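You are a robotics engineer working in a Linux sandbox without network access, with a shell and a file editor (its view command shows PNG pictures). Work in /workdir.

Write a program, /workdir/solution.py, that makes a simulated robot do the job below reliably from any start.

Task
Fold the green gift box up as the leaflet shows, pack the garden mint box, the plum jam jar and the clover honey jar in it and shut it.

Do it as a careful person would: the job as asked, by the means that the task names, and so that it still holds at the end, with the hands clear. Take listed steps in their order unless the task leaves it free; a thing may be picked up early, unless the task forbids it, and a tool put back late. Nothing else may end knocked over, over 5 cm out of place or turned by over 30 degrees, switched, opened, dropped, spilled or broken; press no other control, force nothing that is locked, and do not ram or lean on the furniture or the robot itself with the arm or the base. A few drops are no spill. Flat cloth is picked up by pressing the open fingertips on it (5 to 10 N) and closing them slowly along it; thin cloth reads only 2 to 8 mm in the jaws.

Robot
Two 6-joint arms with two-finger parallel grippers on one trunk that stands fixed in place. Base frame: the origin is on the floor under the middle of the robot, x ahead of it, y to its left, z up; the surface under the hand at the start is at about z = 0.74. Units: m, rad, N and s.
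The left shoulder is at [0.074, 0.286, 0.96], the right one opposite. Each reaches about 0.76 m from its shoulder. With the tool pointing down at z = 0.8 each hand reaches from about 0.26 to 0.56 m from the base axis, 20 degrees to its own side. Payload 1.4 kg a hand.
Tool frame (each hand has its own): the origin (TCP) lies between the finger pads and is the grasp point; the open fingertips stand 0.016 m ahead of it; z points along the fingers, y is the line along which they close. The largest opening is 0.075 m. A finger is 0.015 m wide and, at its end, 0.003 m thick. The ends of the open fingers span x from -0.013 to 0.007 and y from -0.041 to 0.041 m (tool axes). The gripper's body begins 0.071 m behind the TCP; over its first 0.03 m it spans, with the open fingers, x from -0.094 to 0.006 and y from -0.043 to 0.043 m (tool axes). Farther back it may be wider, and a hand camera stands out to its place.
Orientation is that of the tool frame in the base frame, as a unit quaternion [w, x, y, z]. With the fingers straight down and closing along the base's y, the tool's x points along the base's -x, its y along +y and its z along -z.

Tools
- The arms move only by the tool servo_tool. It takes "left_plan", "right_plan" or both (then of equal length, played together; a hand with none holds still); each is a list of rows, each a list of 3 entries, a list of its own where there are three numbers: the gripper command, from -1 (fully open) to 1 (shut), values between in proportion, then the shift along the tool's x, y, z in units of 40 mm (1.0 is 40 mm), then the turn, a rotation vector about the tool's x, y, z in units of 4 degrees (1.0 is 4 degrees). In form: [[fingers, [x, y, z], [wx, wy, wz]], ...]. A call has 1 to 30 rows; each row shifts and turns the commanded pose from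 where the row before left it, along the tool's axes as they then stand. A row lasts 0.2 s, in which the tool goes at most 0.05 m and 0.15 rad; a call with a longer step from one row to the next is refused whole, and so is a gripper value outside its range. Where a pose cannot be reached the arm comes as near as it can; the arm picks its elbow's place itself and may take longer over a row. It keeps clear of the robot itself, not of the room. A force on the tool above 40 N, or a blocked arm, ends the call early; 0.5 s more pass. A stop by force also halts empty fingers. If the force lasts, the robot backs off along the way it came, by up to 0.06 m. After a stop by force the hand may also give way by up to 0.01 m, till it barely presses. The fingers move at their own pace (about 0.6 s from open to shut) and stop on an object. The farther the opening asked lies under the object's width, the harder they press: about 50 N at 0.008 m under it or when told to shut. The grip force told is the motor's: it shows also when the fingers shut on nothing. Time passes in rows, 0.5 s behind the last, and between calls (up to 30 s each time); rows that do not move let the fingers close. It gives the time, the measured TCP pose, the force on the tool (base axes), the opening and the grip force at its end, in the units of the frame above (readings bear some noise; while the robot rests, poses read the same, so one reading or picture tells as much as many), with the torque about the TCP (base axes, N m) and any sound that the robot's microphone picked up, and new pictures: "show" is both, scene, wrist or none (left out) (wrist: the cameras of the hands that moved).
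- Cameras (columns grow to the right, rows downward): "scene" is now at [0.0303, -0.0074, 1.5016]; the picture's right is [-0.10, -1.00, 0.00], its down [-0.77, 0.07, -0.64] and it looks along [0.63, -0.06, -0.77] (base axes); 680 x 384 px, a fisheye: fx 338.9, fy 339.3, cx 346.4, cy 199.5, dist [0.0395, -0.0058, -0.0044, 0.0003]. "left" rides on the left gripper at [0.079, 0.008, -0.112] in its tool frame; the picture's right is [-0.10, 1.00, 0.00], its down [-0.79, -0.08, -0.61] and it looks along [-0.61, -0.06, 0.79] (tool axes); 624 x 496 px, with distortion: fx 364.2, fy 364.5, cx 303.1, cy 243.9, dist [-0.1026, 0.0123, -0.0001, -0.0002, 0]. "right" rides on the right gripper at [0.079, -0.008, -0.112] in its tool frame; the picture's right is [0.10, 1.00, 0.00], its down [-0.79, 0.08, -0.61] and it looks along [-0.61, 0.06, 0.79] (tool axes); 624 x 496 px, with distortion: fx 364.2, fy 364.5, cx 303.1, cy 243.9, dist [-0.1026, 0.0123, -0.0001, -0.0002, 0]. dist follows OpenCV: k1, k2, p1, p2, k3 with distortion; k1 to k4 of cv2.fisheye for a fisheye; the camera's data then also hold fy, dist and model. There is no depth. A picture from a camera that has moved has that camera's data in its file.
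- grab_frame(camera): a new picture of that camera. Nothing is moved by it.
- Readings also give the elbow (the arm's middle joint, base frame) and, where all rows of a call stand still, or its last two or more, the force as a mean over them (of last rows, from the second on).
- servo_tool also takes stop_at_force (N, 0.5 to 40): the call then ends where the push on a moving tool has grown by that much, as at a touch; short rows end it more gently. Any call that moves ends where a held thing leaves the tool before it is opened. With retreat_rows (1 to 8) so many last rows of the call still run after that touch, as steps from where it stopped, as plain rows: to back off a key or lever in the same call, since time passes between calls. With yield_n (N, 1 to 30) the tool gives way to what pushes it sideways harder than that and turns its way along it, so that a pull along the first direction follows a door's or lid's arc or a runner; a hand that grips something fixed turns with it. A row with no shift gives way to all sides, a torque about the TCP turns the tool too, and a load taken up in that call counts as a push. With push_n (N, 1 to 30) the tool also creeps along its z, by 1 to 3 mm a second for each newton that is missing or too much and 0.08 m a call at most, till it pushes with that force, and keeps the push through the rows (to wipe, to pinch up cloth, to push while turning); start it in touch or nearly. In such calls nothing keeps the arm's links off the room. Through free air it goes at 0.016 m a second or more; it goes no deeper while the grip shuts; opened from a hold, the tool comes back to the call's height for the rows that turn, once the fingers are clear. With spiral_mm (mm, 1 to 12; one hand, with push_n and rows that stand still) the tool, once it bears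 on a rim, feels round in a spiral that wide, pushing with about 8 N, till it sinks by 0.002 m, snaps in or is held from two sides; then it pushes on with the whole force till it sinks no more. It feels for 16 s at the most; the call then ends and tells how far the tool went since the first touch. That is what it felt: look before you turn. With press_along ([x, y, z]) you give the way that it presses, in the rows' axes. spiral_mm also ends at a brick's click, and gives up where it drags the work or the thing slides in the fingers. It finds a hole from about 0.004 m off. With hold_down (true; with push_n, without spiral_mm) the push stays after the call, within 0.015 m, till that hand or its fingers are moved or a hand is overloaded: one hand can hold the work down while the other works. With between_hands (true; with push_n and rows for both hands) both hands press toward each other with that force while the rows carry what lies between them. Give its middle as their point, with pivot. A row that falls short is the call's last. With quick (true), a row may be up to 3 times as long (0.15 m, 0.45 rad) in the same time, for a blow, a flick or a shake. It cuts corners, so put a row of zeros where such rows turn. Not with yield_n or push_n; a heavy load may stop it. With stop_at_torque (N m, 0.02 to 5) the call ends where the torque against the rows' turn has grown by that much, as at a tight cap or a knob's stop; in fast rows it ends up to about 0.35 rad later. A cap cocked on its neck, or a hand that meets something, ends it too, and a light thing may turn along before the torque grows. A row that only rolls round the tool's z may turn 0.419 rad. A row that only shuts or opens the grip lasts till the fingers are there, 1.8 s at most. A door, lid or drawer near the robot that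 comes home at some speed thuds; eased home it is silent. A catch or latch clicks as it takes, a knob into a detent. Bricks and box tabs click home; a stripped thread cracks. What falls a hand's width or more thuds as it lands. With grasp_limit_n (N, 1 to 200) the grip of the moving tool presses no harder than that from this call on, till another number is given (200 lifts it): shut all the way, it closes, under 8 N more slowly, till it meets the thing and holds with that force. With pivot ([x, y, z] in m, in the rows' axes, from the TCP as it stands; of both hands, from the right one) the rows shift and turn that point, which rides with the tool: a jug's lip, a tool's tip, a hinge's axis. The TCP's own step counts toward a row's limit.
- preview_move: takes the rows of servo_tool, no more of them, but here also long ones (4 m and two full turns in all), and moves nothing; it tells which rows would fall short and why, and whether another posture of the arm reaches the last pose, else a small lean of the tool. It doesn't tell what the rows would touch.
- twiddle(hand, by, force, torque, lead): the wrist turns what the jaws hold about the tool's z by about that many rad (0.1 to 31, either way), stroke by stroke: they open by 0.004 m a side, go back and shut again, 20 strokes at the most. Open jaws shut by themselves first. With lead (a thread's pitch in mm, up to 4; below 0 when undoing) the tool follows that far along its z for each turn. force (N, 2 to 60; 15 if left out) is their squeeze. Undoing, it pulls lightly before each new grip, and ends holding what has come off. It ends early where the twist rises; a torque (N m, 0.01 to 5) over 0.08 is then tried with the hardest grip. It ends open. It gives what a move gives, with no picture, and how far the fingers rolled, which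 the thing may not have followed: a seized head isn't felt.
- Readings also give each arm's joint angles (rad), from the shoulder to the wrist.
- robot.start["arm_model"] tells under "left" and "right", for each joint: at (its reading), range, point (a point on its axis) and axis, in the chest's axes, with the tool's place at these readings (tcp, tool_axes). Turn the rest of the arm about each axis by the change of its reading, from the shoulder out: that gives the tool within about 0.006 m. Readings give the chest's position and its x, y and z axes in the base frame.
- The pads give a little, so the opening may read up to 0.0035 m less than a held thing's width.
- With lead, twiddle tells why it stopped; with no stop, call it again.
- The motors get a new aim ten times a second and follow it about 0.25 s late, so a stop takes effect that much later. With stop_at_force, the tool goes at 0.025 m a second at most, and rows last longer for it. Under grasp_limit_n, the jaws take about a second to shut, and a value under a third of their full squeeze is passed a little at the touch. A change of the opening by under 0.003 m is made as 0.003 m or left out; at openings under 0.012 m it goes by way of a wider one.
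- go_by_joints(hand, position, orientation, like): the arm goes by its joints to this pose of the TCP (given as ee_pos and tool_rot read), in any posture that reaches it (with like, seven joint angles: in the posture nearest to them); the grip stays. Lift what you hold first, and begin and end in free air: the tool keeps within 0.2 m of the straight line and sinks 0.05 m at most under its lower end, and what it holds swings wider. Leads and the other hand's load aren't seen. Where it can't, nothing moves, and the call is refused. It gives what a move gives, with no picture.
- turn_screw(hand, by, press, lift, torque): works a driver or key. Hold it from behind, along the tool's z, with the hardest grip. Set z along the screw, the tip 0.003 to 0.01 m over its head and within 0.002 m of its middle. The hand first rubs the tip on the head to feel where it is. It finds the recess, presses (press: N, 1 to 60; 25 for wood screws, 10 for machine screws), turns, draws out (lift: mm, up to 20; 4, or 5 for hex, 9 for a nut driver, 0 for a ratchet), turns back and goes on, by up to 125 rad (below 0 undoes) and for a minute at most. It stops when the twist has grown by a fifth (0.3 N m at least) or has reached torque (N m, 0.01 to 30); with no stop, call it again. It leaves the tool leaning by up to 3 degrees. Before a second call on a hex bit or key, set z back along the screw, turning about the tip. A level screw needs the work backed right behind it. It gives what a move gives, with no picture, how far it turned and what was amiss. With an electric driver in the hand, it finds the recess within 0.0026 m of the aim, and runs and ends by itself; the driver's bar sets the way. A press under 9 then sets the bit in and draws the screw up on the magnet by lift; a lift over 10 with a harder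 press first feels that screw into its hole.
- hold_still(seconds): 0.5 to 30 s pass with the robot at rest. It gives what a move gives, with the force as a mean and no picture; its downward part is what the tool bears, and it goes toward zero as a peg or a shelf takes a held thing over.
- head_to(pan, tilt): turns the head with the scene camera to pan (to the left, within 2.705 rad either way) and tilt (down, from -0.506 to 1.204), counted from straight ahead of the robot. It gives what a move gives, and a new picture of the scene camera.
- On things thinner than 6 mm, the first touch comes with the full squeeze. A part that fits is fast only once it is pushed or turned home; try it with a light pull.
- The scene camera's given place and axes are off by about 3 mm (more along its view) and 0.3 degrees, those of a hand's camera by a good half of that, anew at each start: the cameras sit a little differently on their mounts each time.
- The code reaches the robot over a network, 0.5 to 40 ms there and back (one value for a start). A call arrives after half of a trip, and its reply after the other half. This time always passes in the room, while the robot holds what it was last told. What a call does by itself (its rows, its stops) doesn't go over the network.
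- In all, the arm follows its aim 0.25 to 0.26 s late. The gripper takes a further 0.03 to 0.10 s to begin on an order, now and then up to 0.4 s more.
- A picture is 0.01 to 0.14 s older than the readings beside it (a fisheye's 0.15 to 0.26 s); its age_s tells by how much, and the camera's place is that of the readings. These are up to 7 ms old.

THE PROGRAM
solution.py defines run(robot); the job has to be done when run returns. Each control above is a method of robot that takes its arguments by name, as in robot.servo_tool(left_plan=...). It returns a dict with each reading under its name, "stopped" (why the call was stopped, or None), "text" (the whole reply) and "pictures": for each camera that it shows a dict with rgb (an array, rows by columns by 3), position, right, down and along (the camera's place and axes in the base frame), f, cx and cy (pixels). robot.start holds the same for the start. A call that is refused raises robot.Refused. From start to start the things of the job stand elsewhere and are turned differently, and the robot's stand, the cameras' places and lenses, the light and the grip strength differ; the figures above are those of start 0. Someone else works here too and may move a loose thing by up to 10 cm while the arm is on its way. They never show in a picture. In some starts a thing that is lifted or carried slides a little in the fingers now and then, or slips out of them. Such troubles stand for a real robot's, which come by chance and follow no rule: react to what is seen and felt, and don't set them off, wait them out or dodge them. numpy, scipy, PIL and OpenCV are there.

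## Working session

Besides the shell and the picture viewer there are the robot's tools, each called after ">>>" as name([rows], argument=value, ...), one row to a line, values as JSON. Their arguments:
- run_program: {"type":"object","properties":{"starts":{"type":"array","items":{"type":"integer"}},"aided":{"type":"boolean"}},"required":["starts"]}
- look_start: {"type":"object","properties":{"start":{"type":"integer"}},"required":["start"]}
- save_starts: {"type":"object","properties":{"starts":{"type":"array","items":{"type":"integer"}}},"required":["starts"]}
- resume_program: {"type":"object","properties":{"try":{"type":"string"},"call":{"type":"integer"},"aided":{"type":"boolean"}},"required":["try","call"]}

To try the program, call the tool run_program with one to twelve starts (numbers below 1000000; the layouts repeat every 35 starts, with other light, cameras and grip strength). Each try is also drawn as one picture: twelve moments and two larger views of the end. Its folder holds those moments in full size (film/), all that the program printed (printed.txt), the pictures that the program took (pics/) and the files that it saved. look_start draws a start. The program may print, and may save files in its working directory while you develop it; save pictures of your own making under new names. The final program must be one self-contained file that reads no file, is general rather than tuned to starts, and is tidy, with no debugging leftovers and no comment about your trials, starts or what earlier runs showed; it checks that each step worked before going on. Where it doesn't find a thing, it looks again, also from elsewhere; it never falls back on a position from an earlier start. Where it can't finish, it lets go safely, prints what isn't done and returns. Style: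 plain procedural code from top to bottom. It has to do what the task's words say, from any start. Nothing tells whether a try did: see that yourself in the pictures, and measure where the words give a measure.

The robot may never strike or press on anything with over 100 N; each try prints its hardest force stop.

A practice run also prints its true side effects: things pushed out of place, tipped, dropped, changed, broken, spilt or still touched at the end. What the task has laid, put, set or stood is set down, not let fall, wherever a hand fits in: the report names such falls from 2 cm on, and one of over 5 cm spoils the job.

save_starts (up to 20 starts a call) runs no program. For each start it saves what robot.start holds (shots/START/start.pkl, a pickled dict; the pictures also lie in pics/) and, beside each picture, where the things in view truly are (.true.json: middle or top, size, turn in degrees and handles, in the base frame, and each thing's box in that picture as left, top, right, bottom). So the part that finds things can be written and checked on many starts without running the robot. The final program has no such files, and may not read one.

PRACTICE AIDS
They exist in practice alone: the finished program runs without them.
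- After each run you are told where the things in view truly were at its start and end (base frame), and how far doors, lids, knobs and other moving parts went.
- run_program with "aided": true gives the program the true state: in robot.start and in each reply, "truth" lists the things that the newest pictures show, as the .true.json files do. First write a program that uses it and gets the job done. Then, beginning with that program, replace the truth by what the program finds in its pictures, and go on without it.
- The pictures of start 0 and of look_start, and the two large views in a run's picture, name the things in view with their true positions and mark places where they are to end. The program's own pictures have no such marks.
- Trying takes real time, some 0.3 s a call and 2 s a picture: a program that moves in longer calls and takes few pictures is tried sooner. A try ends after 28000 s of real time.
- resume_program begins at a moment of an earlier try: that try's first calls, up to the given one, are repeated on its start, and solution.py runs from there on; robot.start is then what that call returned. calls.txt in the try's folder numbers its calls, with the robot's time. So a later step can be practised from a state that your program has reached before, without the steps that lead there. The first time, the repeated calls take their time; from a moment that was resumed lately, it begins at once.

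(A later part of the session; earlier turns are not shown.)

```bash
cd /workdir/dev; cat arm.py; cat vis.py
```

```text
import re
import numpy as np
import cv2
from scipy.spatial.transform import Rotation

# ---------------------------------------------------------------- geometry

def turn(axis, degrees):
    return Rotation.from_rotvec(np.radians(degrees) * np.array(axis, float)).as_matrix()
def from_vector(v):
    return cv2.Rodrigues(np.asarray(v, float))[0]
def to_vector(R):
    return Rotation.from_matrix(R).as_rotvec()
def rx(a):
    return np.array([[1, 0, 0], [0, np.cos(a), -np.sin(a)], [0, np.sin(a), np.cos(a)]])
def ry(a):
    return np.array([[np.cos(a), 0, np.sin(a)], [0, 1, 0], [-np.sin(a), 0, np.cos(a)]])
def rz(a):
    return np.array([[np.cos(a), -np.sin(a), 0], [np.sin(a), np.cos(a), 0], [0, 0, 1]])
def cos(degrees):
    return np.cos(np.radians(degrees))
def sin(degrees):
    return np.sin(np.radians(degrees))
def vec(*v):
    return np.array(v, float)

# ---------------------------------------------------------------- arms
SIDE = {'left': 1, 'right': -1}
Q_LOW = vec(-2.58, -1.535, 0.035, -1.535, -1.535, -2.059)
Q_HIGH = vec(2.58, 2.059, 3.054, 1.535, 1.535, 2.059)
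STIFFNESS = vec(80, 80, 80, 20, 10, 10)
FLANGE = vec(0.044, 0, 0.1663)
TIP = vec(0, 0, 0.016)
S = {}

def shoulder(h):
    return vec(0.06, 0.3 * SIDE[h], 0.96)
def frames(h, q):
    R = rz(q[0])
    points, axes = [shoulder(h)], [R[:, 2]]
    p = points[0] + R @ [0.02, 0, 0]
    for j, link in ((1, [0, 0, 0.264]), (2, [-0.06, 0, 0.245]), (3, [0, 0, 0.074])):
        points.append(p); axes.append(R[:, 1])
        R = R @ ry(q[j]); p = p + R @ link
    points += [p, p]
    axes.append(R[:, 0]); R = R @ rx(q[4]); axes.append(R[:, 2])
    return np.array(points), np.array(axes), R @ rz(q[5])
def fk(h, q):
    points, _, R = frames(h, q)
    return points[5] + R @ FLANGE, R
def ik(h, p, R):
    w = p - R @ FLANGE - shoulder(h)
    q1 = np.arctan2(w[1], w[0])
    M = rz(-q1) @ R
    phi = np.arctan2(M[0, 2], M[2, 2]) % (2 * np.pi)
    r, z = np.hypot(w[0], w[1]) - 0.02 - 0.074 * np.sin(phi), w[2] - 0.074 * np.cos(phi)
    a, b = 0.264, np.hypot(0.06, 0.245)
    c = (r * r + z * z - a * a - b * b) / (2 * a * b)
    e = np.arccos(np.clip(c, -1, 1))
    q2 = np.arctan2(r, z) - np.arctan2(b * np.sin(e), a + b * np.cos(e))
    q3 = e + np.arctan2(0.06, 0.245)
    q = vec(q1, q2, q3, phi - q2 - q3, np.arcsin(np.clip(-M[1, 2], -1, 1)), np.arctan2(M[1, 0], M[1, 1]))
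    return q, min(np.min(q - Q_LOW), np.min(Q_HIGH - q), (1 - c) * 3)
def gravity(h, q):
    P, A, R = frames(h, q)
    centres = np.array([(P[1] + P[2]) / 2, (P[2] + P[3]) / 2, (P[3] + P[5]) / 2, P[5], P[5] + R @ [0.005, 0, 0.09]])
    weights = vec(1.47, 0.98, 0.47, 0.4, 0.55) * 9.81
    torque = np.zeros(6)
    for j in range(1, 6):
        d = weights[j - 1:] @ (centres[j - 1:] - P[j])
        torque[j] = d[0] * A[j, 1] - d[1] * A[j, 0]
    return torque
def joint_error(h, q, cal):
    g = gravity(h, q)
    return cal['offset'] + cal['sag'] * g + cal['play'] * np.tanh(g / 0.1)
def true_pose(h, q, cal=None):
    cal = cal or S[h]['cal']
    p, R = fk(h, q + joint_error(h, q, cal))
    Q = from_vector(cal['mount'][3:])
    return Q @ (p - shoulder(h)) + shoulder(h) + cal['mount'][:3], Q @ R
def reading_for(h, p, R):
    cal = S[h]['cal']
    Q = from_vector(cal['mount'][3:])
    q, margin = ik(h, Q.T @ (p - shoulder(h) - cal['mount'][:3]) + shoulder(h), Q.T @ R)
    q = q - joint_error(h, q, cal)
    return q, min(margin + 0.03, np.min(q - Q_LOW), np.min(Q_HIGH - q))
def friction(h, q):
    g = gravity(h, q)[1]
    return vec(0.55, 0.6 + 0.18 * abs(g), 1.39, 0.43, 0.19, 0.16) / STIFFNESS, vec(0, -0.04 * g, -0.19, 0, 0, 0) / STIFFNESS
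def read(reply):
    for h in SIDE:
        a, s = reply[h + '_joint angles'], -SIDE[h]
        S[h]['q'] = vec(s * a[0], a[1], a[3], a[4], s * (a[5] - np.pi / 2), s * a[6])
        S[h]['force'] = vec(*reply.get(h + '_mean force', reply[h + '_wrist_force']))
        S[h]['width'] = reply[h + '_width'] * 1000
        S[h]['grip'] = reply[h + '_gripper_force']
    S['reply'] = reply
    return reply

# ---------------------------------------------------------------- poses in the box's frame (mm)
def world(p):
    return S['box'][0] + S['box'][1] @ np.asarray(p, float) / 1000
def local(p):
    return (np.asarray(p) - S['box'][0]) @ S['box'][1] * 1000
def hand(camera, toward=0, lean=0):
    """fingers down, the camera toward one azimuth, then leaned over toward another"""
    return turn([-sin(toward), cos(toward), 0], lean) @ rz(np.radians(camera)) @ np.diag([1.0, -1, -1])
def pose(p, R, width=None, force=(0, 0, 0)):
    Q = S['box'][1]
    return world(p), Q @ R, width, Q @ vec(*force)
def tip(h):
    p, R = true_pose(h, S[h]['q'])
    return p + R @ TIP, R
def target(h, p, R):
    q, margin = reading_for(h, p - R @ TIP, R)
    if margin < 0:
        print('UNREACHABLE', h, local(p).round(), q.round(2))
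    return q

def send(plans, **options):
    """plays the rows (joint command and opening) of one hand or both"""
    n = max(len(rows) for rows in plans.values())
    plans = {h: rows + rows[-1:] * (n - len(rows)) for h, rows in plans.items()}
    last = {h: (S[h]['command'], S[h]['opening']) for h in SIDE}
    call = {}
    for h, rows in plans.items():
        p, R = fk(h, S[h]['command'])
        call[h + '_plan'] = []
        for q, width in rows[:30]:
            p2, R2 = fk(h, q)
            call[h + '_plan'].append([float(np.clip(1 - width / 37.5, -1, 1)), (R.T @ (p2 - p) / 0.04).tolist(), (to_vector(R.T @ R2) / np.radians(4)).tolist()])
            p, R = p2, R2
            S[h]['command'], S[h]['opening'] = q, width
    reply = read(S['robot'].servo_tool(**call, **options))
    if reply['stopped'] or 'out of reach' in reply['text']:
        for h in SIDE:
            S[h]['command'] = S[h]['q']
        if 'left the tool' not in str(reply['stopped']):
            raise RuntimeError(str(reply['stopped']) + ' '.join(l for l in reply['text'].split('\n') if 'reach' in l))
        print('LEFT THE TOOL', reply['stopped'][:30])
        done = min(n - 1, int(re.search(r'row (\d+)', reply['stopped']).group(1)))
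        rest = {h: plans[h][done:] if h in plans else [last[h]] for h in SIDE}
        send({h: steps(h, S[h]['q'], *rest[h][0]) + rest[h][1:] for h in SIDE})
    elif n > 30:
        send({h: rows[30:] for h, rows in plans.items()}, **options)
def steps(h, q0, q1, width):
    """rows that take the command from q0 to q1, none longer than a row may be"""
    n = 1
    while True:
        qs = [q0 + (q1 - q0) * i / n for i in range(n + 1)]
        ps = [fk(h, q) for q in qs]
        over = max(max(np.linalg.norm(a[0] - b[0]) / 0.047, np.linalg.norm(to_vector(a[1].T @ b[1])) / 0.143) for a, b in zip(ps, ps[1:]))
        if over <= 1:
            return [(q, width) for q in qs[1:]]
        n = int(np.ceil(n * over))
def command_for(h, point, force):
    """the joint command that holds the present target against friction and gives this push"""
    arm = S[h]
    P, A, R = frames(h, arm['target'])
    point = point + R @ arm.get('contact', np.zeros(3))
    dead, bias = friction(h, arm['target'])
    lead = arm['way'] * dead + bias + arm['trim'] + np.cross(A, point - P) @ force / STIFFNESS
    return np.clip(arm['target'] + lead, Q_LOW, Q_HIGH)
def plan(h, keys, speed):
    arm = S[h]
    p0, R0, w0, F0 = arm['aim']
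    command, at, rows = arm['command'], arm['q'].copy(), []
    for p, R, w, F in keys:
        w = w0 if w is None else w
        v = to_vector(R0.T @ R)
        n = int(np.ceil(max(1, np.linalg.norm(p - p0) * 5000 / speed, np.linalg.norm(v) / min(0.11, speed / 800), np.linalg.norm(F - F0) / 5)))
        for t in np.arange(1, n + 1) / n:
            point, force = p0 + (p - p0) * t, F0 + (F - F0) * t
            q = target(h, point, R0 @ from_vector(v * t))
            if force.any():
                arm['way'], at = np.tanh((q - arm['target']) / 0.004), q
                arm['trim'] = arm['trim'] * 0.8
            else:
                moves = np.abs(q - at) > 0.002
                way = np.where(moves, np.sign(q - at), arm['way'])
                arm['trim'] = np.where(way == arm['way'], arm['trim'] * 0.9, 0)
                arm['way'], at = way, np.where(moves, q, at)
            arm['target'] = q
            new = command_for(h, point, force)
            rows += steps(h, command, new, w if w == 0 else w0 + (w - w0) * t)
            command = new
        p0, R0, w0, F0 = p, R, w, F
    arm['aim'] = p0, R0, w0, F0
    return rows
def move(h, keys, speed=120, rest=1, **options):
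    rows = plan(h, keys, speed)
    send({h: rows + rows[-1:] * rest}, **options)
def move_both(left, right, speed=120, rest=1, **options):
    plans = {'left': plan('left', left, speed), 'right': plan('right', right, speed)}
    n = max(len(rows) for rows in plans.values()) + rest
    send({h: rows + rows[-1:] * (n - len(rows)) for h, rows in plans.items()}, **options)
def travel(h, key):
    arm = S[h]
    p, R, w, F = key
    w = arm['opening'] if w is None else w
    q = target(h, p, R)
    arm.update(aim=(p, R, w, F), target=q, way=np.sign(q - arm['q']), trim=np.zeros(6))
    rows = steps(h, arm['command'], command_for(h, p, F), w)
    send({h: rows + rows[-1:]})
def settle(h, within=1.5, tries=3):
    arm = S[h]
    for _ in range(tries):
        if np.linalg.norm(tip(h)[0] - arm['aim'][0]) * 1000 < within:
            return
        error = arm['target'] - arm['q']
        way = np.where(np.abs(error) > 0.0015, np.sign(error), arm['way'])
        arm['trim'] = np.clip(np.where(way * arm['way'] > 0, arm['trim'] + error, 0), -0.06, 0.06)
        arm['way'] = way
        rows = steps(h, arm['command'], command_for(h, arm['aim'][0], arm['aim'][3]), arm['opening'])
        send({h: rows + rows[-1:]})
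def wait(seconds):
    read(S['robot'].hold_still(seconds=seconds))
def begin(robot):
    S.update(robot=robot, left={}, right={})
    read(robot.start)
    for h in SIDE:
        S[h].update(command=S[h]['q'], target=S[h]['q'], opening=75, way=np.zeros(6), trim=np.zeros(6),
                    cal=dict(offset=np.zeros(6), sag=np.zeros(6), play=np.zeros(6), mount=np.zeros(6)))
        S[h]['aim'] = (*tip(h), 75, np.zeros(3))

# ---------------------------------------------------------------- the box (mm: x right, y toward the lid)
CARD = 3.0
def mirrored(half):
    return half + [(-x, y) for x, y in half[::-1]]
# name: parent, a point of the crease, azimuth in which the panel lies from it, outline in the flat blank
PANELS = {'base': (None, (0, 0), 0, mirrored([(98.3, -59), (98.3, 59)])),
          'front': ('base', (0, -59), -90, mirrored([(10, -121.6), (94.9, -121.6), (94.9, -59)])),
          'back': ('base', (0, 59), 90, mirrored([(94.9, 59), (94.9, 122)])),
          'lid': ('back', (0, 122), 90, mirrored([(87.1, 122), (87.1, 236.4)])),
          'tuck': ('lid', (0, 236.4), 90, mirrored([(82.5, 236.4), (81.6, 277), (75.3, 287), (64, 292.7)]))}
for side, s in SIDE.items():
    EAR = [(94.9, 63), (146, 64), (149.4, 68), (149.4, 103.7), (125, 117.3), (94.9, 120.7)]
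    for name, parent, crease, outline in (
            ('front ear', 'front', 94.9, [(x, -y) for x, y in EAR]),
            ('back ear', 'back', 94.9, EAR),
            ('outer', 'base', 98.3, [(98.3, -61.5), (161.3, -61.5), (161.3, 61.5), (98.3, 61.5)]),
            ('top', side + ' outer', 161.3, [(161.3, -56.4), (168.2, -56.4), (168.2, 56.4), (161.3, 56.4)]),
            ('inner', side + ' top', 168.2, [(168.2, -56.4), (228.5, -53), (228.5, 53), (168.2, 56.4)]),
            ('wing', 'lid', 87.1, [(87.1, 123.4), (105.7, 131), (118.3, 141.5), (131.7, 158.5), (140.5, 174), (140.4, 210.5), (87.1, 230)])):
        PANELS[side + ' ' + name] = (parent, (-s * crease, 0), 90 + 90 * s, [(-s * x, y) for x, y in outline])

def folded(angles):
    """for each panel the turn and shift that take it from the flat blank to its place"""
    placed = {'base': (np.eye(3), np.zeros(3))}
    for name, (parent, crease, out, _) in PANELS.items():
        if parent:
            R, t = placed[parent]
            F, c = turn([sin(out), -cos(out), 0], angles.get(name, 0)), vec(*crease, CARD / 2)
            placed[name] = R @ F, t + R @ (c - F @ c)
    return placed
```

```bash
cd /workdir/dev; cat fold.py; cat dbg.py; cat mk; cat e21.py e22.py e23.py
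```

```text
# ---------------------------------------------------------------- folding
def pinch(h, crease, out, length, R, tilt, inside=7):
    o = vec(cos(out), sin(out), 0)
    start = min(75, length + inside + 7)
    def key(d, angle, z=3, gap=start, width=start, press=0):
        T = turn([-o[1], o[0], 0], -angle)
        return pose(vec(*crease, z) - o * d + T @ (o * gap / 2 + [0, 0, 7 * max(0, -R[2, 0])]), T @ R, width, (0, 0, -press))
    travel(h, key(inside, -3, 70))
    move(h, [key(inside, -3, 14)])
    settle(h); where(h,'hover')
    move(h, [key(inside, -3, press=18)], speed=30); where(h,'press')
    d = start / 2 - (local(tip(h)[0]) - vec(*crease, 0)) @ o
    move(h, [key(d, -3, gap=length + d, width=0, press=18)], rest=5, grasp_limit_n=14); where(h,'squeeze')
    gap = S[h]['width'] + 2
    move(h, [key(d, a, gap=gap - 2 * sin(a), width=0, press=18) for a in np.linspace(2, tilt, 10)], speed=60, rest=2, grasp_limit_n=8); where(h,'tilt')
    move(h, [key(d, a, gap=gap, width=0, press=18) for a in np.linspace(tilt, tilt * 0.5, 4)], speed=80, rest=0)
    move(h, [key(d, tilt * 0.5, gap=75, width=75, press=8)], rest=2, grasp_limit_n=200)
    move(h, [key(d, tilt * 0.4, 25, 75, 75), key(d, 0, 90, 75, 75)])
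def hold(h, p, R, press=25):
    travel(h, pose(vec(*p, 90) - R[:, 2] * [40, 40, 0], R, 0))
    move(h, [pose((*p, 16), R)])
    settle(h, 2.5)
    move(h, [pose((*p, 4), R, 0, (0, 0, -press))], speed=30); where(h,'hold')
def let_go(h, height=90):
    p, R, w, F = S[h]['aim']
    move(h, [(p, R, w, F * 0), (p + [0, 0, 0.02], R, w, F * 0), (p + [0, 0, height / 1000] - R[:, 2] * [0.05, 0.05, 0], R, w, F * 0)])
def finger(p, R, width, which, force=(0, 0, 0)):
    """the pose that puts the straight edge of one fingertip (the one on the side 'which') at p"""
    return pose(vec(*p) - R @ [7, np.sign(R[:, 1] @ which) * width / 2, 0], R, width, force)
def behind(wall, x, angle, r):
    """a point on the outer face of the front (-1) or back (+1) wall"""
    return vec(x, wall * (59 + r * cos(angle) + 1.5 * sin(angle)), 1.5 + r * sin(angle) - 1.5 * cos(angle))
def spring(wall, angle, r):
    """the push that the crease of that wall takes"""
    return vec(0, -wall * sin(angle), cos(angle)) * (100 + 1.6 * angle) / r
def under_lid(angle, r, toward, lean, roll=0, width=75, x=-68, push=1):
    R = hand(toward + 90, toward, lean) @ turn([0, 0, 1], roll)
    return finger(behind(1, x, angle, r), R, width, [0, 0, -1], spring(1, angle, r) * push)
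def raise_lid():
    travel('left', under_lid(30, 130, 205, 65, x=-175, push=0))
    move('left', [under_lid(4, 117, 205, 65, x=-160, push=0)])
    settle('left'); where('left','hover')
    move('left', [under_lid(4, 117, 205, 65, x=-110, push=0), under_lid(5, 117, 203, 66, push=0.5)], speed=60, rest=0)
    move('left', [under_lid(*k) for k in ((15, 110, 200, 74), (30, 82, 195, 76, 8), (50, 76, 192, 78, 20), (75, 76, 190, 78, 35), (98, 76, 186, 78, 45))], speed=70); truth()
    wait(2)
    move('left', [under_lid(60, 76, 192, 78, 20, push=0), under_lid(28, 80, 196, 74, 5, push=0), under_lid(28, 80, 203, 70, 5, x=-160, push=0)])
def overfold_back(top):
    move('left', [under_lid(26, 84, 195, 65, width=0, x=-160, push=0)], rest=2)
    move('left', [under_lid(26, 84, 190, 66, width=0, push=0)] + [under_lid(*k, width=0) for k in
         ((50, 76, 180, 70), (80, 74, 175, 65), (110, 74, 170, 58), (125, 72, 170, 55), (top, 72, 170, 50))], speed=80)
    settle('left', 2, 3); where('left'); truth(('scene','right'))
    wait(10)
    move('left', [under_lid(*k, width=0, push=0) for k in ((115, 74, 170, 56), (90, 74, 175, 62), (65, 74, 180, 68))] + [under_lid(65, 74, 190, 60, width=0, x=-170, push=0)])
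def on_front(angle, r, width, lean, force=(0, 0, 0), shift=(0, 0, 0)):
    return finger(behind(-1, 14, angle, r) + shift, turn([1, 0, 0], lean) @ hand(180, 180, 43), width, [0, -1, 0], force)
def brace(h, force):
    p, R, w, F = S[h]['aim']
    move(h, [(p, R, w, S['box'][1] @ vec(*force))], rest=0)
def overfold_front(top):
    travel('left', pose((-170, -60, 130), hand(200, 200, 30), 75))
    travel('left', on_front(21, 62.6, 75, 4, shift=(0, -7, 60)))
    move('left', [on_front(21, 62.6, 75, 4, shift=(0, -7, -17))]); settle('left')
    brace('right', (0, -3, -30))
    move('left', [on_front(21, 62.6, 75, 4, (0, 4, 0), (0, 0, -17))], speed=40)
    move('left', [on_front(a, 62.6, 75, lean, (0, 3.5, 1.5), (0, 0, -d)) for a, lean, d in ((35, 6, 17), (50, 9, 16), (65, 13, 14))], speed=50)
    move('left', [on_front(85, 62.6, 60, 17, (0, 4, 1), (0, 0, -10))], speed=50); where('left','80')
    move('left', [on_front(a, 54, 45, lean, spring(-1, a, 54)) for a, lean in ((100, 22), (120, 26), (135, 28), (top, 28))], speed=70)
    settle('left', 2, 3); where('left'); truth(('scene','right'))
    wait(10)
    brace('right', (0, 0, -25))
    move('left', [on_front(a, 50, 50, lean) for a, lean in ((120, 26), (95, 20), (70, 12))] + [on_front(70, 50, 50, 10, shift=(0, 0, 50))])
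def own(h, R):
    """an orientation meant for the right side of the box, as the hand h needs it on its own side"""
    return R if h == 'right' else np.diag([-1, 1, 1]) @ R @ np.diag([1, -1, 1])
def across(h, v):
    return vec(*v) * [-SIDE[h], 1, 1]
def on_wall(h, angle, r, width, press=0):
    return pose(across(h, behind(-1, 58, angle, r) + [0, 1.5, 0]), own(h, turn([1, 0, 0], 90 - angle) @ hand(0, 0, 32)), width, (0, 0, -press))
def grip_front(h, angle=85):
    travel(h, on_wall(h, angle, 110, 40))
    move(h, [on_wall(h, angle, 38, 36)])
    settle(h)
    move(h, [on_wall(h, angle, 38, 0)], rest=5, grasp_limit_n=25)
    move(h, [on_wall(h, angle, 38, 0, 14)]); where(h, 'grip')
def on_lid(h, angle, width, out=0, press=0):
    return pose(across(h, behind(1, 79 + out, angle, 128) - [0, 1.5, 0]), own(h, turn([1, 0, 0], angle - 90) @ hand(0, 0, 60)), width, (0, 0, -press))
def grip_lid(h, angle):
    travel(h, on_lid(h, angle, 75, 110))
    move(h, [on_lid(h, angle, 75)])
    settle(h)
    move(h, [on_lid(h, angle, 0)], rest=6, grasp_limit_n=25); where(h, 'lid')
def release_lid(h):
    p, R, w, F = S[h]['aim']
    move(h, [(p, R, 60, F * 0)], rest=3, grasp_limit_n=200)
    move(h, [(p + S['box'][1] @ across(h, (0.1, 0, 0)), R, 60, F * 0)])
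def release(h, height=80):
    p, R, w, F = S[h]['aim']
    move(h, [(p, R, w, F * 0)], rest=0)
    move(h, [(p, R, 30, F * 0)], rest=2, grasp_limit_n=200)
    move(h, [(p + [0, 0, height / 1000], R, 30, F * 0)])
def on_ear(h, wall, angle, r=42, push=1, gap=0, lift=0):
    along, normal = vec(cos(angle), -wall * sin(angle), 0), vec(sin(angle), wall * cos(angle), 0)
    p = vec(94.9, 0, 24 + lift) + along * r + normal * (6 + gap)
    p = turn([wall, 0, 0], -5 if wall < 0 else -14) @ p + [0, wall * 59, 1.5]
    if wall < 0:
        R = hand(-12, -8, 40)
    else:
        R = hand(np.interp(angle, [20, 115], [-104, -112]), np.interp(angle, [20, 70, 115], [5, -18, -26]), np.interp(angle, [20, 70], [45, 52]))
    force = -normal * 100 / r
    return pose(across(h, p), own(h, R), 0, across(h, force * push))
def fold_ear(h, wall, top):
    if wall < 0:
        travel(h, on_ear(h, wall, 0, 45, 0, 28, 60))
        move(h, [on_ear(h, wall, 0, 42, 0, 24)], rest=0)
    else:
        travel(h, on_ear(h, wall, 0, 80, 0, -20, 25))
        move(h, [on_ear(h, wall, 0, 72, 0, 16), on_ear(h, wall, 0, 42, 0, 16)]); settle(h, 2.5)
    move(h, [on_ear(h, wall, a) for a in np.linspace(0, top, 10)], speed=70)
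    settle(h, 2.5, 2); where(h); truth(('scene', h))
    wait(4)
    move(h, [on_ear(h, wall, a, push=0) for a in (105, 85, 65)] + [on_ear(h, wall, 55, 50, 0, 25, 25)])
def on_inner(h, outer, inner, r=45):
    """a point on the outside of a side's inner wall, and the direction into it"""
    top = max(0, min(inner / 2, inner - 22))
    R, t = folded({'right outer': outer, 'right top': top, 'right inner': inner - top})['right inner']
    return R @ [168.2 + r, 20, 0] + t, R[:, 2]
def side_key(h, p, lean, width, force=(0, 0, 0), pitch=30):
    R = turn([0, 1, 0], lean) @ hand(-90, -90, pitch)
    return finger(across(h, p), own(h, R), width, across(h, [-1, 0, 0]), across(h, force))
def roll_side(h):
    other = 'left' if h == 'right' else 'right'
    edge = on_inner(h, 0, 22, 60.3)[0]
    travel(h, side_key(h, edge + [14, 0, 70], 32, 0))
    move(h, [side_key(h, edge + [14, 0, -17], 32, 0)]); settle(h); where(h, 'down')
    keys = [side_key(h, on_inner(h, o, i, 60.3)[0] + [2, 0, -18], 32, 0, (-4, 0, 0)) for o, i in ((0, 22), (1, 40), (4, 55), (14, 66))]
    move(h, keys, speed=50); where(h, 'ride'); truth(('scene', h))
    for group in (((30, 70, 32, 20, 38), (50, 72, 32, 72, 46)), ((72, 76, 30, 72, 48), (90, 86, 24, 60, 48)), ((90, 110, 14, 54, 48), (90, 130, 6, 42, 49), (90, 150, 0, 30, 50))):
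        keys = []
        for outer, inner, lean, width, pitch in group:
            p, n = on_inner(h, outer, inner, 43)
            keys.append(side_key(h, p - 3 * n, lean, width, 3.3 * n if outer < 90 else (-1, 0, -3.3), pitch))
        move(h, keys, speed=50, grasp_limit_n=15); where(h, 'roll'); truth(('scene', h))
        if inner == 86:
            move(other, [on_lid(other, 92, 0, press=4)], speed=60); settle(other); where(other); truth()

# ======== development only
import pickle, sys, traceback, re
np.set_printoptions(suppress=True,linewidth=200)
class Log:
    def __init__(s, robot):
        s.r = robot; s.start = robot.start; s.Refused = robot.Refused; s.log = []; s.n = 0
        s.keep('start', {}, robot.start)
    def keep(s, name, kw, r):
        d = {k: v for k, v in r.items() if k != 'pictures'}
        d['pictures'] = {c: {k: (v if k != 'rgb' else cv2.imencode('.jpg', v[:, :, ::-1], [1, 97])[1]) for k, v in p.items()} for c, p in (r.get('pictures') or {}).items()}
        s.log.append((s.n, name, kw, d))
    def __getattr__(s, name):
        def f(**kw):
            s.n += 1
            r = getattr(s.r, name)(**kw)
            s.keep(name, kw, r)
            for l in r.get('text','').split('\n'):
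                if 'lick' in l or 'ound' in l or 'thud' in l: print('SOUND #%d'%s.n,l[:200])
            return r
        return f
def where(h,t=''):
    p,R=tip(h); Q=S['box'][1]
    print(t,h[0],local(p).round(1),'aim',local(S[h]['aim'][0]).round(),'F',(S[h]['force']@Q).round(),'w',round(S[h]['width'],1),S[h]['grip'])
SHORT={'front wall':'F','back wall':'B','lid':'lid','tuck flap':'tuck'}
def truth(cams=('scene',),t='',set_box=False):
    th={}
    for c in cams:
        r=S['robot'].grab_frame(camera=c)
        for x in r.get('truth',[]): th[x['name'].replace('green gift box','').strip()]=x
    a={SHORT.get(k,''.join(w[0] for w in k.split())):round(v['now']) for k,v in th.items() if 'now' in v}
    b=th.get('')
    print('  T',t,'#%d'%S['robot'].n,b and (b['centre'],b['yaw'],b['tilt']),' '.join('%s=%d'%kv for kv in sorted(a.items())))
    if set_box and b: S['box']=(np.array([*b['centre'][:2],0.74]),rz(np.radians(b['yaw'])))
    return a
def expect(**a):
    A=S.setdefault('expect',{})
    for k,v in a.items():
        k=k.replace('_',' ')
        for n in ([k] if k in PANELS else [n for n in PANELS if n.endswith(k)]): A[n]=v
def cal5(x=0.372,y=0.161,yaw=-84):
    D=np.radians
    def mk(off,comp,gs,base):
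        r=D(base[3:]); return dict(offset=D(off),sag=D(comp),play=D(gs),mount=np.r_[np.array(base[:3])/1000+np.cross(r,[0,0,.06]),r])
    S['left']['cal']=mk([0.14,-0.54,0.25,-0.84,1.15,1.69],[0,.07,-.1,.34,-.14,.17],[0,-.01,0,.13,.11,.42],[-4.4,.8,-1.5,.36,-.63,.01])
    S['right']['cal']=mk([.6,.43,-.33,2.91,2.8,.2],[0,.03,.08,.4,.88,.08],[0,0,0,.05,.04,.19],[10.3,1.8,-.58,.52,-.36,.02])
    S['box']=(np.array([x,y,0.74]),rz(np.radians(yaw)))
def jump(h,key):
    p,R,w,F=key; q=target(h,p,R); p2,R2=fk(h,q); k=Rotation.from_matrix(R2).as_quat()
    read(S['robot'].go_by_joints(hand=h,position=p2.tolist(),orientation=[k[3],k[0],k[1],k[2]]))
    w=(75 if S[h]['width']>30 else 0) if w is None else w
    S[h].update(command=q,target=q,aim=(p,R,w,F),opening=w)
def mark(name):
    """keep the state for a resume after this call"""
    S.setdefault('marks',{})[name]=pickle.dumps({k:v for k,v in S.items() if k not in('robot','reply','marks')})
    print('MARK',name,S['robot'].n)
def run(robot):
    robot=Log(robot)
    begin(robot)
    if 'RESUME' in globals():
        S.update(pickle.loads(RESUME))
    old=sys.stdout; sys.stdout=open('out.txt','w')
    try: main(robot)
    except Exception: traceback.print_exc(file=sys.stdout); traceback.print_exc(file=old)
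    finally:
        pickle.dump(robot.log,open('log.pkl','wb')); pickle.dump(S.get('marks',{}),open('marks.pkl','wb')); sys.stdout.close(); sys.stdout=old
#!/usr/bin/env python3
# mk exp.py [RUN MARK]
import sys,os,glob,pickle,re
os.chdir('/workdir/dev')
src=''.join(open(f).read() for f in ['arm.py','vis.py','fold.py','dbg.py',sys.argv[1]] if os.path.exists(f))
if len(sys.argv)>2:
    run=sorted(glob.glob('/workdir/runs/'+sys.argv[2]+'*'))[-1]
    n=int(re.findall(r'MARK %s (\d+)'%sys.argv[3],open(run+'/out.txt').read())[-1])
    n+=int(open(run+'/calls.txt').read().strip().split('\n')[-1].split()[0])-pickle.load(open(run+'/log.pkl','rb'))[-1][0]
    src+='\nRESUME=%r\n'%(pickle.load(open(run+'/marks.pkl','rb'))[sys.argv[3]])
    print('resume',os.path.basename(run),n)
open('/workdir/solution.py','w').write(src); compile(src,'s','exec')
os.system('python3 chk.py')
def main(robot):
    cal5()
    jump('right',pose((280,-60,160),hand(-60,-30,20),0)); jump('left',pose((-40,-70,120),hand(-90),75)); wait(.5)
    pinch('left',(161.3,0),0,67.2,hand(-90,-90,0),50,3.8); truth(t='rel',set_box=True)
    pinch('left',(-35,-59),-90,62.6,hand(180),48,5); truth(t='rel',set_box=True)
    pinch('left',(-161.3,0),180,67.2,hand(-90),50,3.8); truth(t='rel',set_box=True)
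    pinch('left',(-87.1,186),180,53.4,hand(-90,-90,15),46,5); truth(t='rel',set_box=True)
    mark('p')
    expect(front=21,top=22,left_wing=16)
    hold('right',(72,-25),hand(-120,-30,50))
    raise_lid(); truth(set_box=True); expect(back=40)
    overfold_back(141); expect(back=83,back_ear=-8,left_wing=22,right_wing=-10); let_go('right'); truth(set_box=True)
    mark('b')
    hold("right",(82,16),hand(0,-20,39))
    overfold_front(145); truth(('scene','left'),set_box=True); expect(front=83)
    mark('f')
    expect(back=76,back_ear=0)
    grip_front('left')
    let_go('right'); truth(set_box=True)
    fold_ear('right',-1,142); truth(set_box=True); expect(right_front_ear=82)
    grip_front('right'); release('left'); truth(set_box=True)
    fold_ear('left',-1,142); truth(set_box=True); expect(left_front_ear=80)
    mark('g')
    release('right'); truth(set_box=True)
    travel('right',pose((230,-20,150),hand(0,0,40),75))
    grip_lid('right',80); move('right',[on_lid('right',76,0,press=6)]); truth(set_box=True); expect(left_wing=10)
    mark('h')
    fold_ear('left',1,135); truth(set_box=True); expect(left_back_ear=75)
    mark('e')
    roll_side('left')
    mark('r')
    move('left', [side_key('left', (84, -12, 20), 0, 24)], rest=4, grasp_limit_n=200); truth(('scene','left'))
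def main(robot):
    h='left'
    p,R,w,F=S['right']['aim']; move('right',[(p+[0.04,0,0],R,w,F)],speed=50); settle('right'); truth(set_box=True)
    roll_side(h)
    where('right'); truth(set_box=True); mark('q')
    move(h,[side_key(h,(88,20,24),0,14,pitch=50)],speed=30); where(h,'in'); truth(('scene',h))
    S[h]['contact']=vec(.007,0,-.085)
    for f in (5,12,20,28,35):
        move(h,[side_key(h,(88,20,13),0,14,(0,0,-f),pitch=50)],speed=30,rest=2); where(h,'press'); print(np.degrees(np.arccos(-tip(h)[1][2,2]))); truth(('scene',))
    truth((h,))
    move(h,[side_key(h,(95,20,13),0,0,(0,0,-30),pitch=50)],rest=4,grasp_limit_n=12); where(h,'squeeze'); truth(('scene',))
    mark('r')
    move(h,[side_key(h,(86,20,25),0,18,pitch=48)],rest=4,grasp_limit_n=200); where(h,'up'); truth(('scene',))
    move(h,[side_key(h,(80,20,25),0,30,pitch=48)],rest=4); where(h,'open'); truth(('scene',h))
def main(robot):
    h='left'
    p,R,w,F=S[h]['aim']
    F=F*1.15
    for g,w in ((40,0),(200,15),(12,0),(1,0),(200,15)):
        move(h,[(p,R,w,F)],rest=6,grasp_limit_n=g); where(h,'squeeze'); a=truth(('scene',h))
    move(h,[(p,R,0,F*0)],rest=6,grasp_limit_n=12); where(h,'light'); truth(('scene',))
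    release('right'); truth(('scene',))
    travel('right',pose((230,-20,150),hand(0,0,40),75))
    grip_lid('right',84); move('right',[on_lid('right',93,0,press=3)]); settle('right'); truth()
    for g,w in ((12,0),(200,13),(40,0),(200,15)):
        move(h,[(p,R,w,F)],rest=6,grasp_limit_n=g); where(h,'squeeze'); a=truth(('scene',h))
    mark('r')
    move(h,[side_key(h,(86,20,25),0,18,pitch=48)],rest=4,grasp_limit_n=200); where(h,'up'); truth(('scene',))
    move('right',[on_lid('right',80,0)]); truth()
    move(h,[side_key(h,(75,20,25),0,40,pitch=48)],rest=4); where(h,'open'); truth(('scene',h))
    mark('s')
```

```bash
cd /workdir/dev; for r in 038 039 040 041 042; do echo == $r; ./pr $r | cut -c1-230; done
```

```text
== 038
== /workdir/runs/038_start5
 T #5 ([0.419, 0.17, 0.742], -87.0, 1) B=75 lbe=77 lfe=81 liw=22 llw=21 lwt=-1 rbe=-1 rfe=84 rlw=-3
down l [-240.8 27.4 8.3] aim [-241. 26. 9.] F [-1. 0. 1.] w 0.0 41.8
ride l [-169.8 26.1 68.1] aim [-180. 26. 66.] F [-3. 2. -1.] w 0.0 41.5
 T #12 ([0.43, 0.165, 0.744], -86.0, 2) B=76 lbe=77 lfe=81 liw=46 llw=21 low=20 lwt=11 rbe=-1 rfe=84 rlw=-2
roll l [-144.7 18.3 76.5] aim [-154. 25. 81.] F [-2. 1. -2.] w 71.4 0.0
 T #15 ([0.431, 0.164, 0.744], -86.0, 2) B=76 lbe=82 lfe=84 lid=1 liw=36 llw=21 low=67 lwt=7 rbe=-1 rfe=84 rlw=-2
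roll l [-75.7 23.7 69.7] aim [-81. 25. 70.] F [-1. 0. 3.] w 59.6 0.5
 T #18 ([0.432, 0.164, 0.744], -87.0, 1) B=77 F=80 lbe=91 lfe=91 lid=1 liw=69 llw=21 low=90 lwt=15 rbe=-1 rfe=84 rlw=-2
 r [84. 54.9 126.4] aim [79. 55. 129.] F [0. -1. -1.] w 2.4 27.5
 T #23 ([0.417, 0.166, 0.741], -88.0, 0) B=88 lbe=90 lfe=90 lid=4 liw=71 llw=16 low=90 lwt=12 rbe=-1 rlw=-3
roll l [-79. 22.3 35.1] aim [-81. 24. 37.] F [-2. 0. 6.] w 30.4 7.4
 T #26 ([0.417, 0.165, 0.742], -88.0, 0) B=88 F=81 lbe=90 lfe=90 lid=4 liw=132 llw=16 low=90 lwt=15 rbe=-1 rlw=-3
 r [84.8 55.3 126.7] aim [79. 55. 129.] F [-0. -1. -1.] w 2.4 28.2
 T #27 ([0.417, 0.165, 0.742], -88.0, 0) B=88 F=81 lbe=90 lfe=90 lid=4 liw=132 llw=16 low=90 lwt=15 rbe=-1 rlw=-3
MARK q 27
in l [-89.7 26.3 33.7] aim [-95. 24. 29.] F [1. -1. 5.] w 24.2 7.5
 T #30 ([0.419, 0.166, 0.742], -89.0, 0) B=88 F=81 lbe=90 lfe=90 lid=4 liw=128 llw=16 low=90 lwt=26 rbe=-1 rlw=-4
press l [-92.5 33. 27.] aim [-95. 24. 18.] F [-1. -4. 10.] w 14.8 8.3
52.60111461308207
 T #32 ([0.424, 0.164, 0.742], -90.0, 0) B=89 lbe=90 lfe=90 lid=4 liw=125 llw=16 low=90 lwt=46 rbe=-1 rlw=-5
LEFT THE TOOL stopped in row 2 (left hand): 
press l [-92.5 31.6 24.8] aim [-95. 24. 18.] F [1. 1. 6.] w 13.6 2.2
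52.191853788125144
 T #35 ([0.423, 0.164, 0.742], -90.0, 0) B=89 lbe=90 lfe=90 lid=3 liw=122 llw=16 low=90 lwt=52 rbe=-1 rlw=-5
press l [-91.5 30.8 23.6] aim [-95. 24. 18.] F [-0. -1. 18.] w 13.6 2.0
52.145347287501245
 T #37 ([0.423, 0.164, 0.742], -90.0, 0) B=89 lbe=90 lfe=90 lid=3 liw=120 llw=16 low=90 lwt=54 rbe=-1 rlw=-5
press l [-93. 27.3 20.8] aim [-95. 24. 18.] F [-0. -2. 23.] w 13.2 1.0
51.805313561539236
 T #39 ([0.423, 0.164, 0.742], -90.0, 0) B=89 lbe=90 lfe=90 lid=3 liw=115 llw=16 low=90 lwt=59 rbe=-1 rlw=-5
press l [-93.2 24.6 16.5] aim [-95. 24. 18.] F [1. -1. 26.] w 13.2 0.1
51.38956610549967
 T #41 ([0.423, 0.164, 0.742], -90.0, 0) B=89 lbe=90 lfe=90 lid=3 liw=110 llw=16 low=90 lwt=64 rbe=-1 rlw=-5
 T #42 ([0.423, 0.164, 0.742], -90.0, 0) B=89 lbe=90 lfe=90 lid=3 liw=110 llw=16 low=90 lwt=64 rbe=-1 rlw=-5
squeeze l [-93.2 27.7 20.8] aim [-95. 24. 18.] F [-1. -2. 22.] w 9.0 18.6
 T #44 ([0.423, 0.164, 0.742], -90.0, 0) B=90 lbe=90 lfe=90 lid=2 liw=113 llw=16 low=90 lwt=67 rbe=-1 rlw=-5
MARK r 44
up l [-92.8 21.9 27.7] aim [-95. 25. 30.] F [1. -0. -2.] w 17.6 0.1
 T #46 ([0.415, 0.163, 0.742], -88.0, 0) B=90 F=83 lbe=90 lfe=90 lid=1 liw=106 low=90 lwt=65 rbe=-1 rlw=-4
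open l [-93. 22.8 28.4] aim [-95. 25. 30.] F [1. -0. -2.] w 29.6 0.7
 T #49 ([0.415, 0.164, 0.742], -88.0, 0) B=90 lbe=90 lfe=89 lid=1 liw=99 llw=16 low=89 lwt=65 rbe=-1 rlw=-4
== 039
== /workdir/runs/039_start5
 T #1 ([0.423, 0.164, 0.742], -90.0, 0) B=90 lbe=90 lfe=90 lid=2 liw=113 llw=16 low=90 lwt=67 rbe=-1 rlw=-5
ease l [-94.3 21.5 19.7] aim [-94. 28. 27.] F [1. -3. 3.] w 12.8 1.0
 T #3 ([0.424, 0.163, 0.742], -89.0, 0) B=90 lbe=90 lfe=90 lid=2 liw=109 llw=16 low=90 lwt=67 rbe=-1 rlw=-5
press l [-94.7 22.5 19.2] aim [-94. 28. 24.] F [-0. -7. 17.] w 12.8 0.8
 T #5 ([0.424, 0.163, 0.742], -90.0, 0) B=91 lbe=90 lfe=90 lid=1 liw=106 llw=16 low=90 lwt=70 rbe=-1 rlw=-5
press l [-93.9 22.5 19.4] aim [-94. 28. 24.] F [-1. -5. 21.] w 12.8 0.3
 T #7 ([0.425, 0.163, 0.742], -90.0, 0) B=91 lbe=90 lfe=90 lid=1 liw=106 llw=16 low=90 lwt=70 rbe=-1 rlw=-5
press l [-94.9 20.8 16.] aim [-94. 28. 24.] F [-1. -6. 27.] w 12.8 0.2
 T #9 ([0.425, 0.163, 0.742], -90.0, 0) B=91 lbe=90 lfe=90 lid=1 liw=106 llw=16 low=90 lwt=70 rbe=-1 rlw=-5
press l [-95.4 17.5 13.3] aim [-94. 28. 24.] F [-1. -7. 31.] w 12.8 0.2
 T #11 ([0.425, 0.163, 0.742], -90.0, 0) B=91 lbe=90 lfe=90 lid=1 liw=106 llw=16 low=90 lwt=71 rbe=-1 rlw=-5
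press l [-95.7 16.5 12.7] aim [-94. 28. 24.] F [-1. -8. 37.] w 12.8 0.2
 T #13 ([0.425, 0.163, 0.742], -90.0, 0) B=91 lbe=90 lfe=90 lid=1 liw=105 llw=16 low=90 lwt=71 rbe=-1 rlw=-5
 l [-95.4 18.7 13.1] aim [-94. 28. 24.] F [-0. -7. 35.] w 12.8 0.0
 T #16 ([0.427, 0.162, 0.742], -90.0, 0) B=91 lbe=90 lfe=90 lid=1 liw=105 llw=16 low=90 lwt=71 rbe=-1 rlw=-5
squeeze l [-95.3 18.9 13.2] aim [-94. 28. 24.] F [-0. -4. 35.] w 11.6 10.2
 T #18 ([0.427, 0.162, 0.742], -90.0, 0) B=91 lbe=90 lfe=90 lid=1 liw=107 llw=16 low=90 lwt=69 rbe=-1 rlw=-5
squeeze l [-95.4 19.3 13.6] aim [-94. 28. 24.] F [-1. -4. 35.] w 8.8 31.1
 T #20 ([0.427, 0.162, 0.742], -90.0, 0) B=91 lbe=90 lfe=90 lid=1 liw=109 llw=16 low=90 lwt=71 rbe=-1 rlw=-5
MARK r 20
up l [-93.8 18.2 26.] aim [-95. 25. 30.] F [0. -0. -2.] w 18.8 0.0
 T #22 ([0.422, 0.162, 0.742], -88.0, 1) B=91 lbe=90 lfe=90 liw=109 llw=16 low=90 lwt=70 rbe=-1 rlw=-4
open l [-95. 24.4 29.9] aim [-95. 25. 30.] F [0. -1. -1.] w 39.8 0.0
 T #25 ([0.422, 0.162, 0.742], -88.0, 1) B=91 lbe=90 lfe=90 liw=109 llw=15 low=90 lwt=70 rbe=-1 rlw=-4
== 040
== /workdir/runs/040_start5
up l [-93.2 16.7 29.5] aim [-95. 25. 35.] F [1. -1. -2.] w 19.0 0.8
 T #4 ([0.417, 0.164, 0.742], -88.0, 0) B=90 F=83 lfe=89 liw=104 llw=16 low=89 lwt=65 rbe=-1 riw=22 rlw=-6
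grip r [60.5 -66.1 35.1] aim [58. -64. 39.] F [-1. -0. 12.] w 2.8 28.1
 T #13 ([0.418, 0.164, 0.742], -88.0, 0) B=90 F=83 lfe=89 liw=104 llw=17 low=89 lwt=64 rbe=-1 rfe=84 riw=22 rlw=-6
 T #18 ([0.418, 0.164, 0.741], -88.0, 0) B=90 F=91 lfe=90 liw=104 llw=17 low=89 lwt=64 rbe=-1 rfe=84 rlw=-6
press l [-93.4 24.9 20.6] aim [-94. 28. 24.] F [-0. 0. 3.] w 11.8 0.9
 T #20 ([0.418, 0.164, 0.741], -88.0, 0) B=85 F=91 lfe=90 liw=114 llw=18 low=90 lwt=63 rbe=-1 rfe=84 riw=22
press l [-95.3 24.3 19.6] aim [-94. 28. 24.] F [0. -1. 9.] w 11.6 0.8
 T #22 ([0.418, 0.164, 0.741], -88.0, 0) B=84 F=91 lfe=90 liw=112 llw=18 low=90 lwt=65 rbe=-1 rfe=84 riw=22
press l [-94.6 23.9 19.] aim [-94. 28. 24.] F [-1. -3. 19.] w 11.6 0.3
 T #24 ([0.418, 0.164, 0.741], -88.0, 0) B=84 F=91 lfe=90 liw=108 llw=18 low=90 lwt=70 rbe=-1 rfe=84 riw=22
press l [-94.9 20.3 15.1] aim [-94. 28. 24.] F [-1. -4. 25.] w 11.6 0.3
 T #26 ([0.418, 0.164, 0.741], -88.0, 0) B=84 F=91 lfe=90 liw=107 llw=18 low=90 lwt=70 rbe=-1 rfe=84 riw=22
press l [-95.4 18.2 13.4] aim [-94. 28. 24.] F [-1. -4. 29.] w 11.6 0.3
 T #28 ([0.418, 0.164, 0.741], -88.0, 0) B=84 F=91 lfe=90 liw=107 llw=18 low=90 lwt=70 rbe=-1 rfe=84 riw=22
squeeze l [-95.2 18.4 13.5] aim [-94. 28. 24.] F [-3. -3. 32.] w 10.4 17.7
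 T #30 ([0.418, 0.164, 0.741], -88.0, 0) B=84 F=91 lfe=90 liw=108 llw=18 low=90 lwt=70 rbe=-1 rfe=84 riw=22
MARK r 30
up l [-93.9 15.6 23.2] aim [-95. 25. 30.] F [1. -1. -2.] w 19.2 0.6
 T #32 ([0.418, 0.164, 0.741], -88.0, 0) B=84 F=91 lfe=90 liw=106 llw=18 low=90 lwt=65 rbe=-1 rfe=84 riw=22
open l [-106. -3.7 116.1] aim [-105. -5. 114.] F [0. -0. -2.] w 40.0 0.1
 T #36 ([0.418, 0.164, 0.741], -88.0, 0) B=83 F=92 lfe=89 liw=78 llw=18 low=85 lwt=49 rbe=-1 rfe=84 riw=22
 T #41 ([0.418, 0.164, 0.741], -88.0, 0) B=81 F=83 lfe=82 liw=72 llw=18 low=52 lwt=40 rbe=-1 rfe=84 rlw=-6
MARK s 41
== 041
== /workdir/runs/041_start5
squeeze l [-96.2 18.5 13.5] aim [-94. 28. 24.] F [-3. -3. 33.] w 8.8 28.4
 T #2 ([0.418, 0.164, 0.741], -88.0, 0) B=84 F=91 lfe=90 liw=110 llw=18 low=90 lwt=70 rbe=-1 rfe=84 riw=22
squeeze l [-95.8 18.4 13.5] aim [-94. 28. 24.] F [-0. -2. 30.] w 9.2 7.2
 T #4 ([0.418, 0.164, 0.741], -88.0, 0) B=84 F=91 lfe=90 liw=110 llw=18 low=90 lwt=70 rbe=-1 rfe=84 riw=22
squeeze l [-95.9 18.4 13.5] aim [-94. 28. 24.] F [-2. -2. 30.] w 8.8 30.3
 T #6 ([0.418, 0.164, 0.741], -88.0, 0) B=84 F=91 lfe=90 liw=110 llw=18 low=90 lwt=70 rbe=-1 rfe=84 riw=22
squeeze l [-96. 18.4 13.5] aim [-94. 28. 24.] F [0. -3. 29.] w 9.0 7.3
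 T #8 ([0.418, 0.164, 0.741], -88.0, 0) B=84 F=91 lfe=90 liw=109 llw=18 low=90 lwt=71 rbe=-1 rfe=84 riw=22
light l [-94.5 27.2 22.3] aim [-94. 28. 24.] F [-0. -4. 4.] w 9.2 7.2
 T #10 ([0.418, 0.164, 0.741], -88.0, 0) B=84 F=91 lfe=90 liw=111 llw=18 low=90 lwt=69 rbe=-1 rfe=84 riw=22
press l [-96. 18.4 13.2] aim [-94. 28. 24.] F [-1. -3. 31.] w 9.2 7.5
 T #12 ([0.418, 0.164, 0.741], -88.0, 0) B=84 F=91 lfe=90 liw=110 llw=18 low=90 lwt=70 rbe=-1 rfe=84 riw=22
MARK r 12
up l [-94.2 15.7 23.4] aim [-95. 25. 30.] F [1. -1. -2.] w 19.0 0.2
 T #14 ([0.418, 0.164, 0.741], -88.0, 0) B=84 F=91 lfe=90 liw=106 llw=18 low=90 lwt=65 rbe=-1 rfe=84 riw=22
open l [-106.4 -4.9 116.5] aim [-105. -5. 114.] F [1. 1. -2.] w 40.0 0.1
 T #18 ([0.418, 0.164, 0.741], -88.0, 0) B=83 F=92 lfe=89 liw=79 llw=18 low=86 lwt=50 rbe=-1 rfe=84 riw=22
 T #23 ([0.419, 0.164, 0.741], -88.0, 0) B=81 F=83 lfe=82 liw=72 llw=18 low=52 lwt=40 rbe=-1 rfe=84 rlw=-6
MARK s 23
== 042
== /workdir/runs/042_start5
squeeze l [-96.2 18.3 13.3] aim [-94. 28. 24.] F [-3. -3. 37.] w 8.8 28.9
 T #3 ([0.418, 0.164, 0.741], -88.0, 0) B=84 F=91 lbe=90 lfe=90 liw=110 llw=18 low=90 lwt=70 rbe=-1 rfe=84 riw=22
squeeze l [-94.6 17.9 12.9] aim [-94. 28. 24.] F [-1. -5. 35.] w 14.8 0.1
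 T #6 ([0.418, 0.164, 0.741], -88.0, 0) B=84 F=91 lbe=90 lfe=90 liw=108 llw=18 low=90 lwt=70 rbe=-1 rfe=84 riw=22
Traceback (most recent call last):
 File "solution.py", line 463, in run
 try: main(robot)
 ~~~~^^^^^^^
 File "solution.py", line 472, in main
 move(h,[(p,R,w,F)],rest=6,grasp_limit_n=g); where(h,'squeeze'); a=truth(('scene',h))
 ~~~~^^^^^^^^^^^^^^^^^^^^^^^^^^^^^^^^^^^^^^
 File "solution.py", line 192, in move
 send({h: rows + rows[-1:] * rest}, **options)
 ~~~~^^^^^^^^^^^^^^^^^^^^^^^^^^^^^^^^^^^^^^^^^
 File "solution.py", line 139, in send
 raise RuntimeError(str(reply['stopped']) + ' '.join(l for l in reply['text'].split('\n') if 'reach' in l))
RuntimeError: stopped in row 1 (left hand): the force on the tool passed its limit at 42 N (the readings are from after the stop); the commanded pose is now the measured one
```

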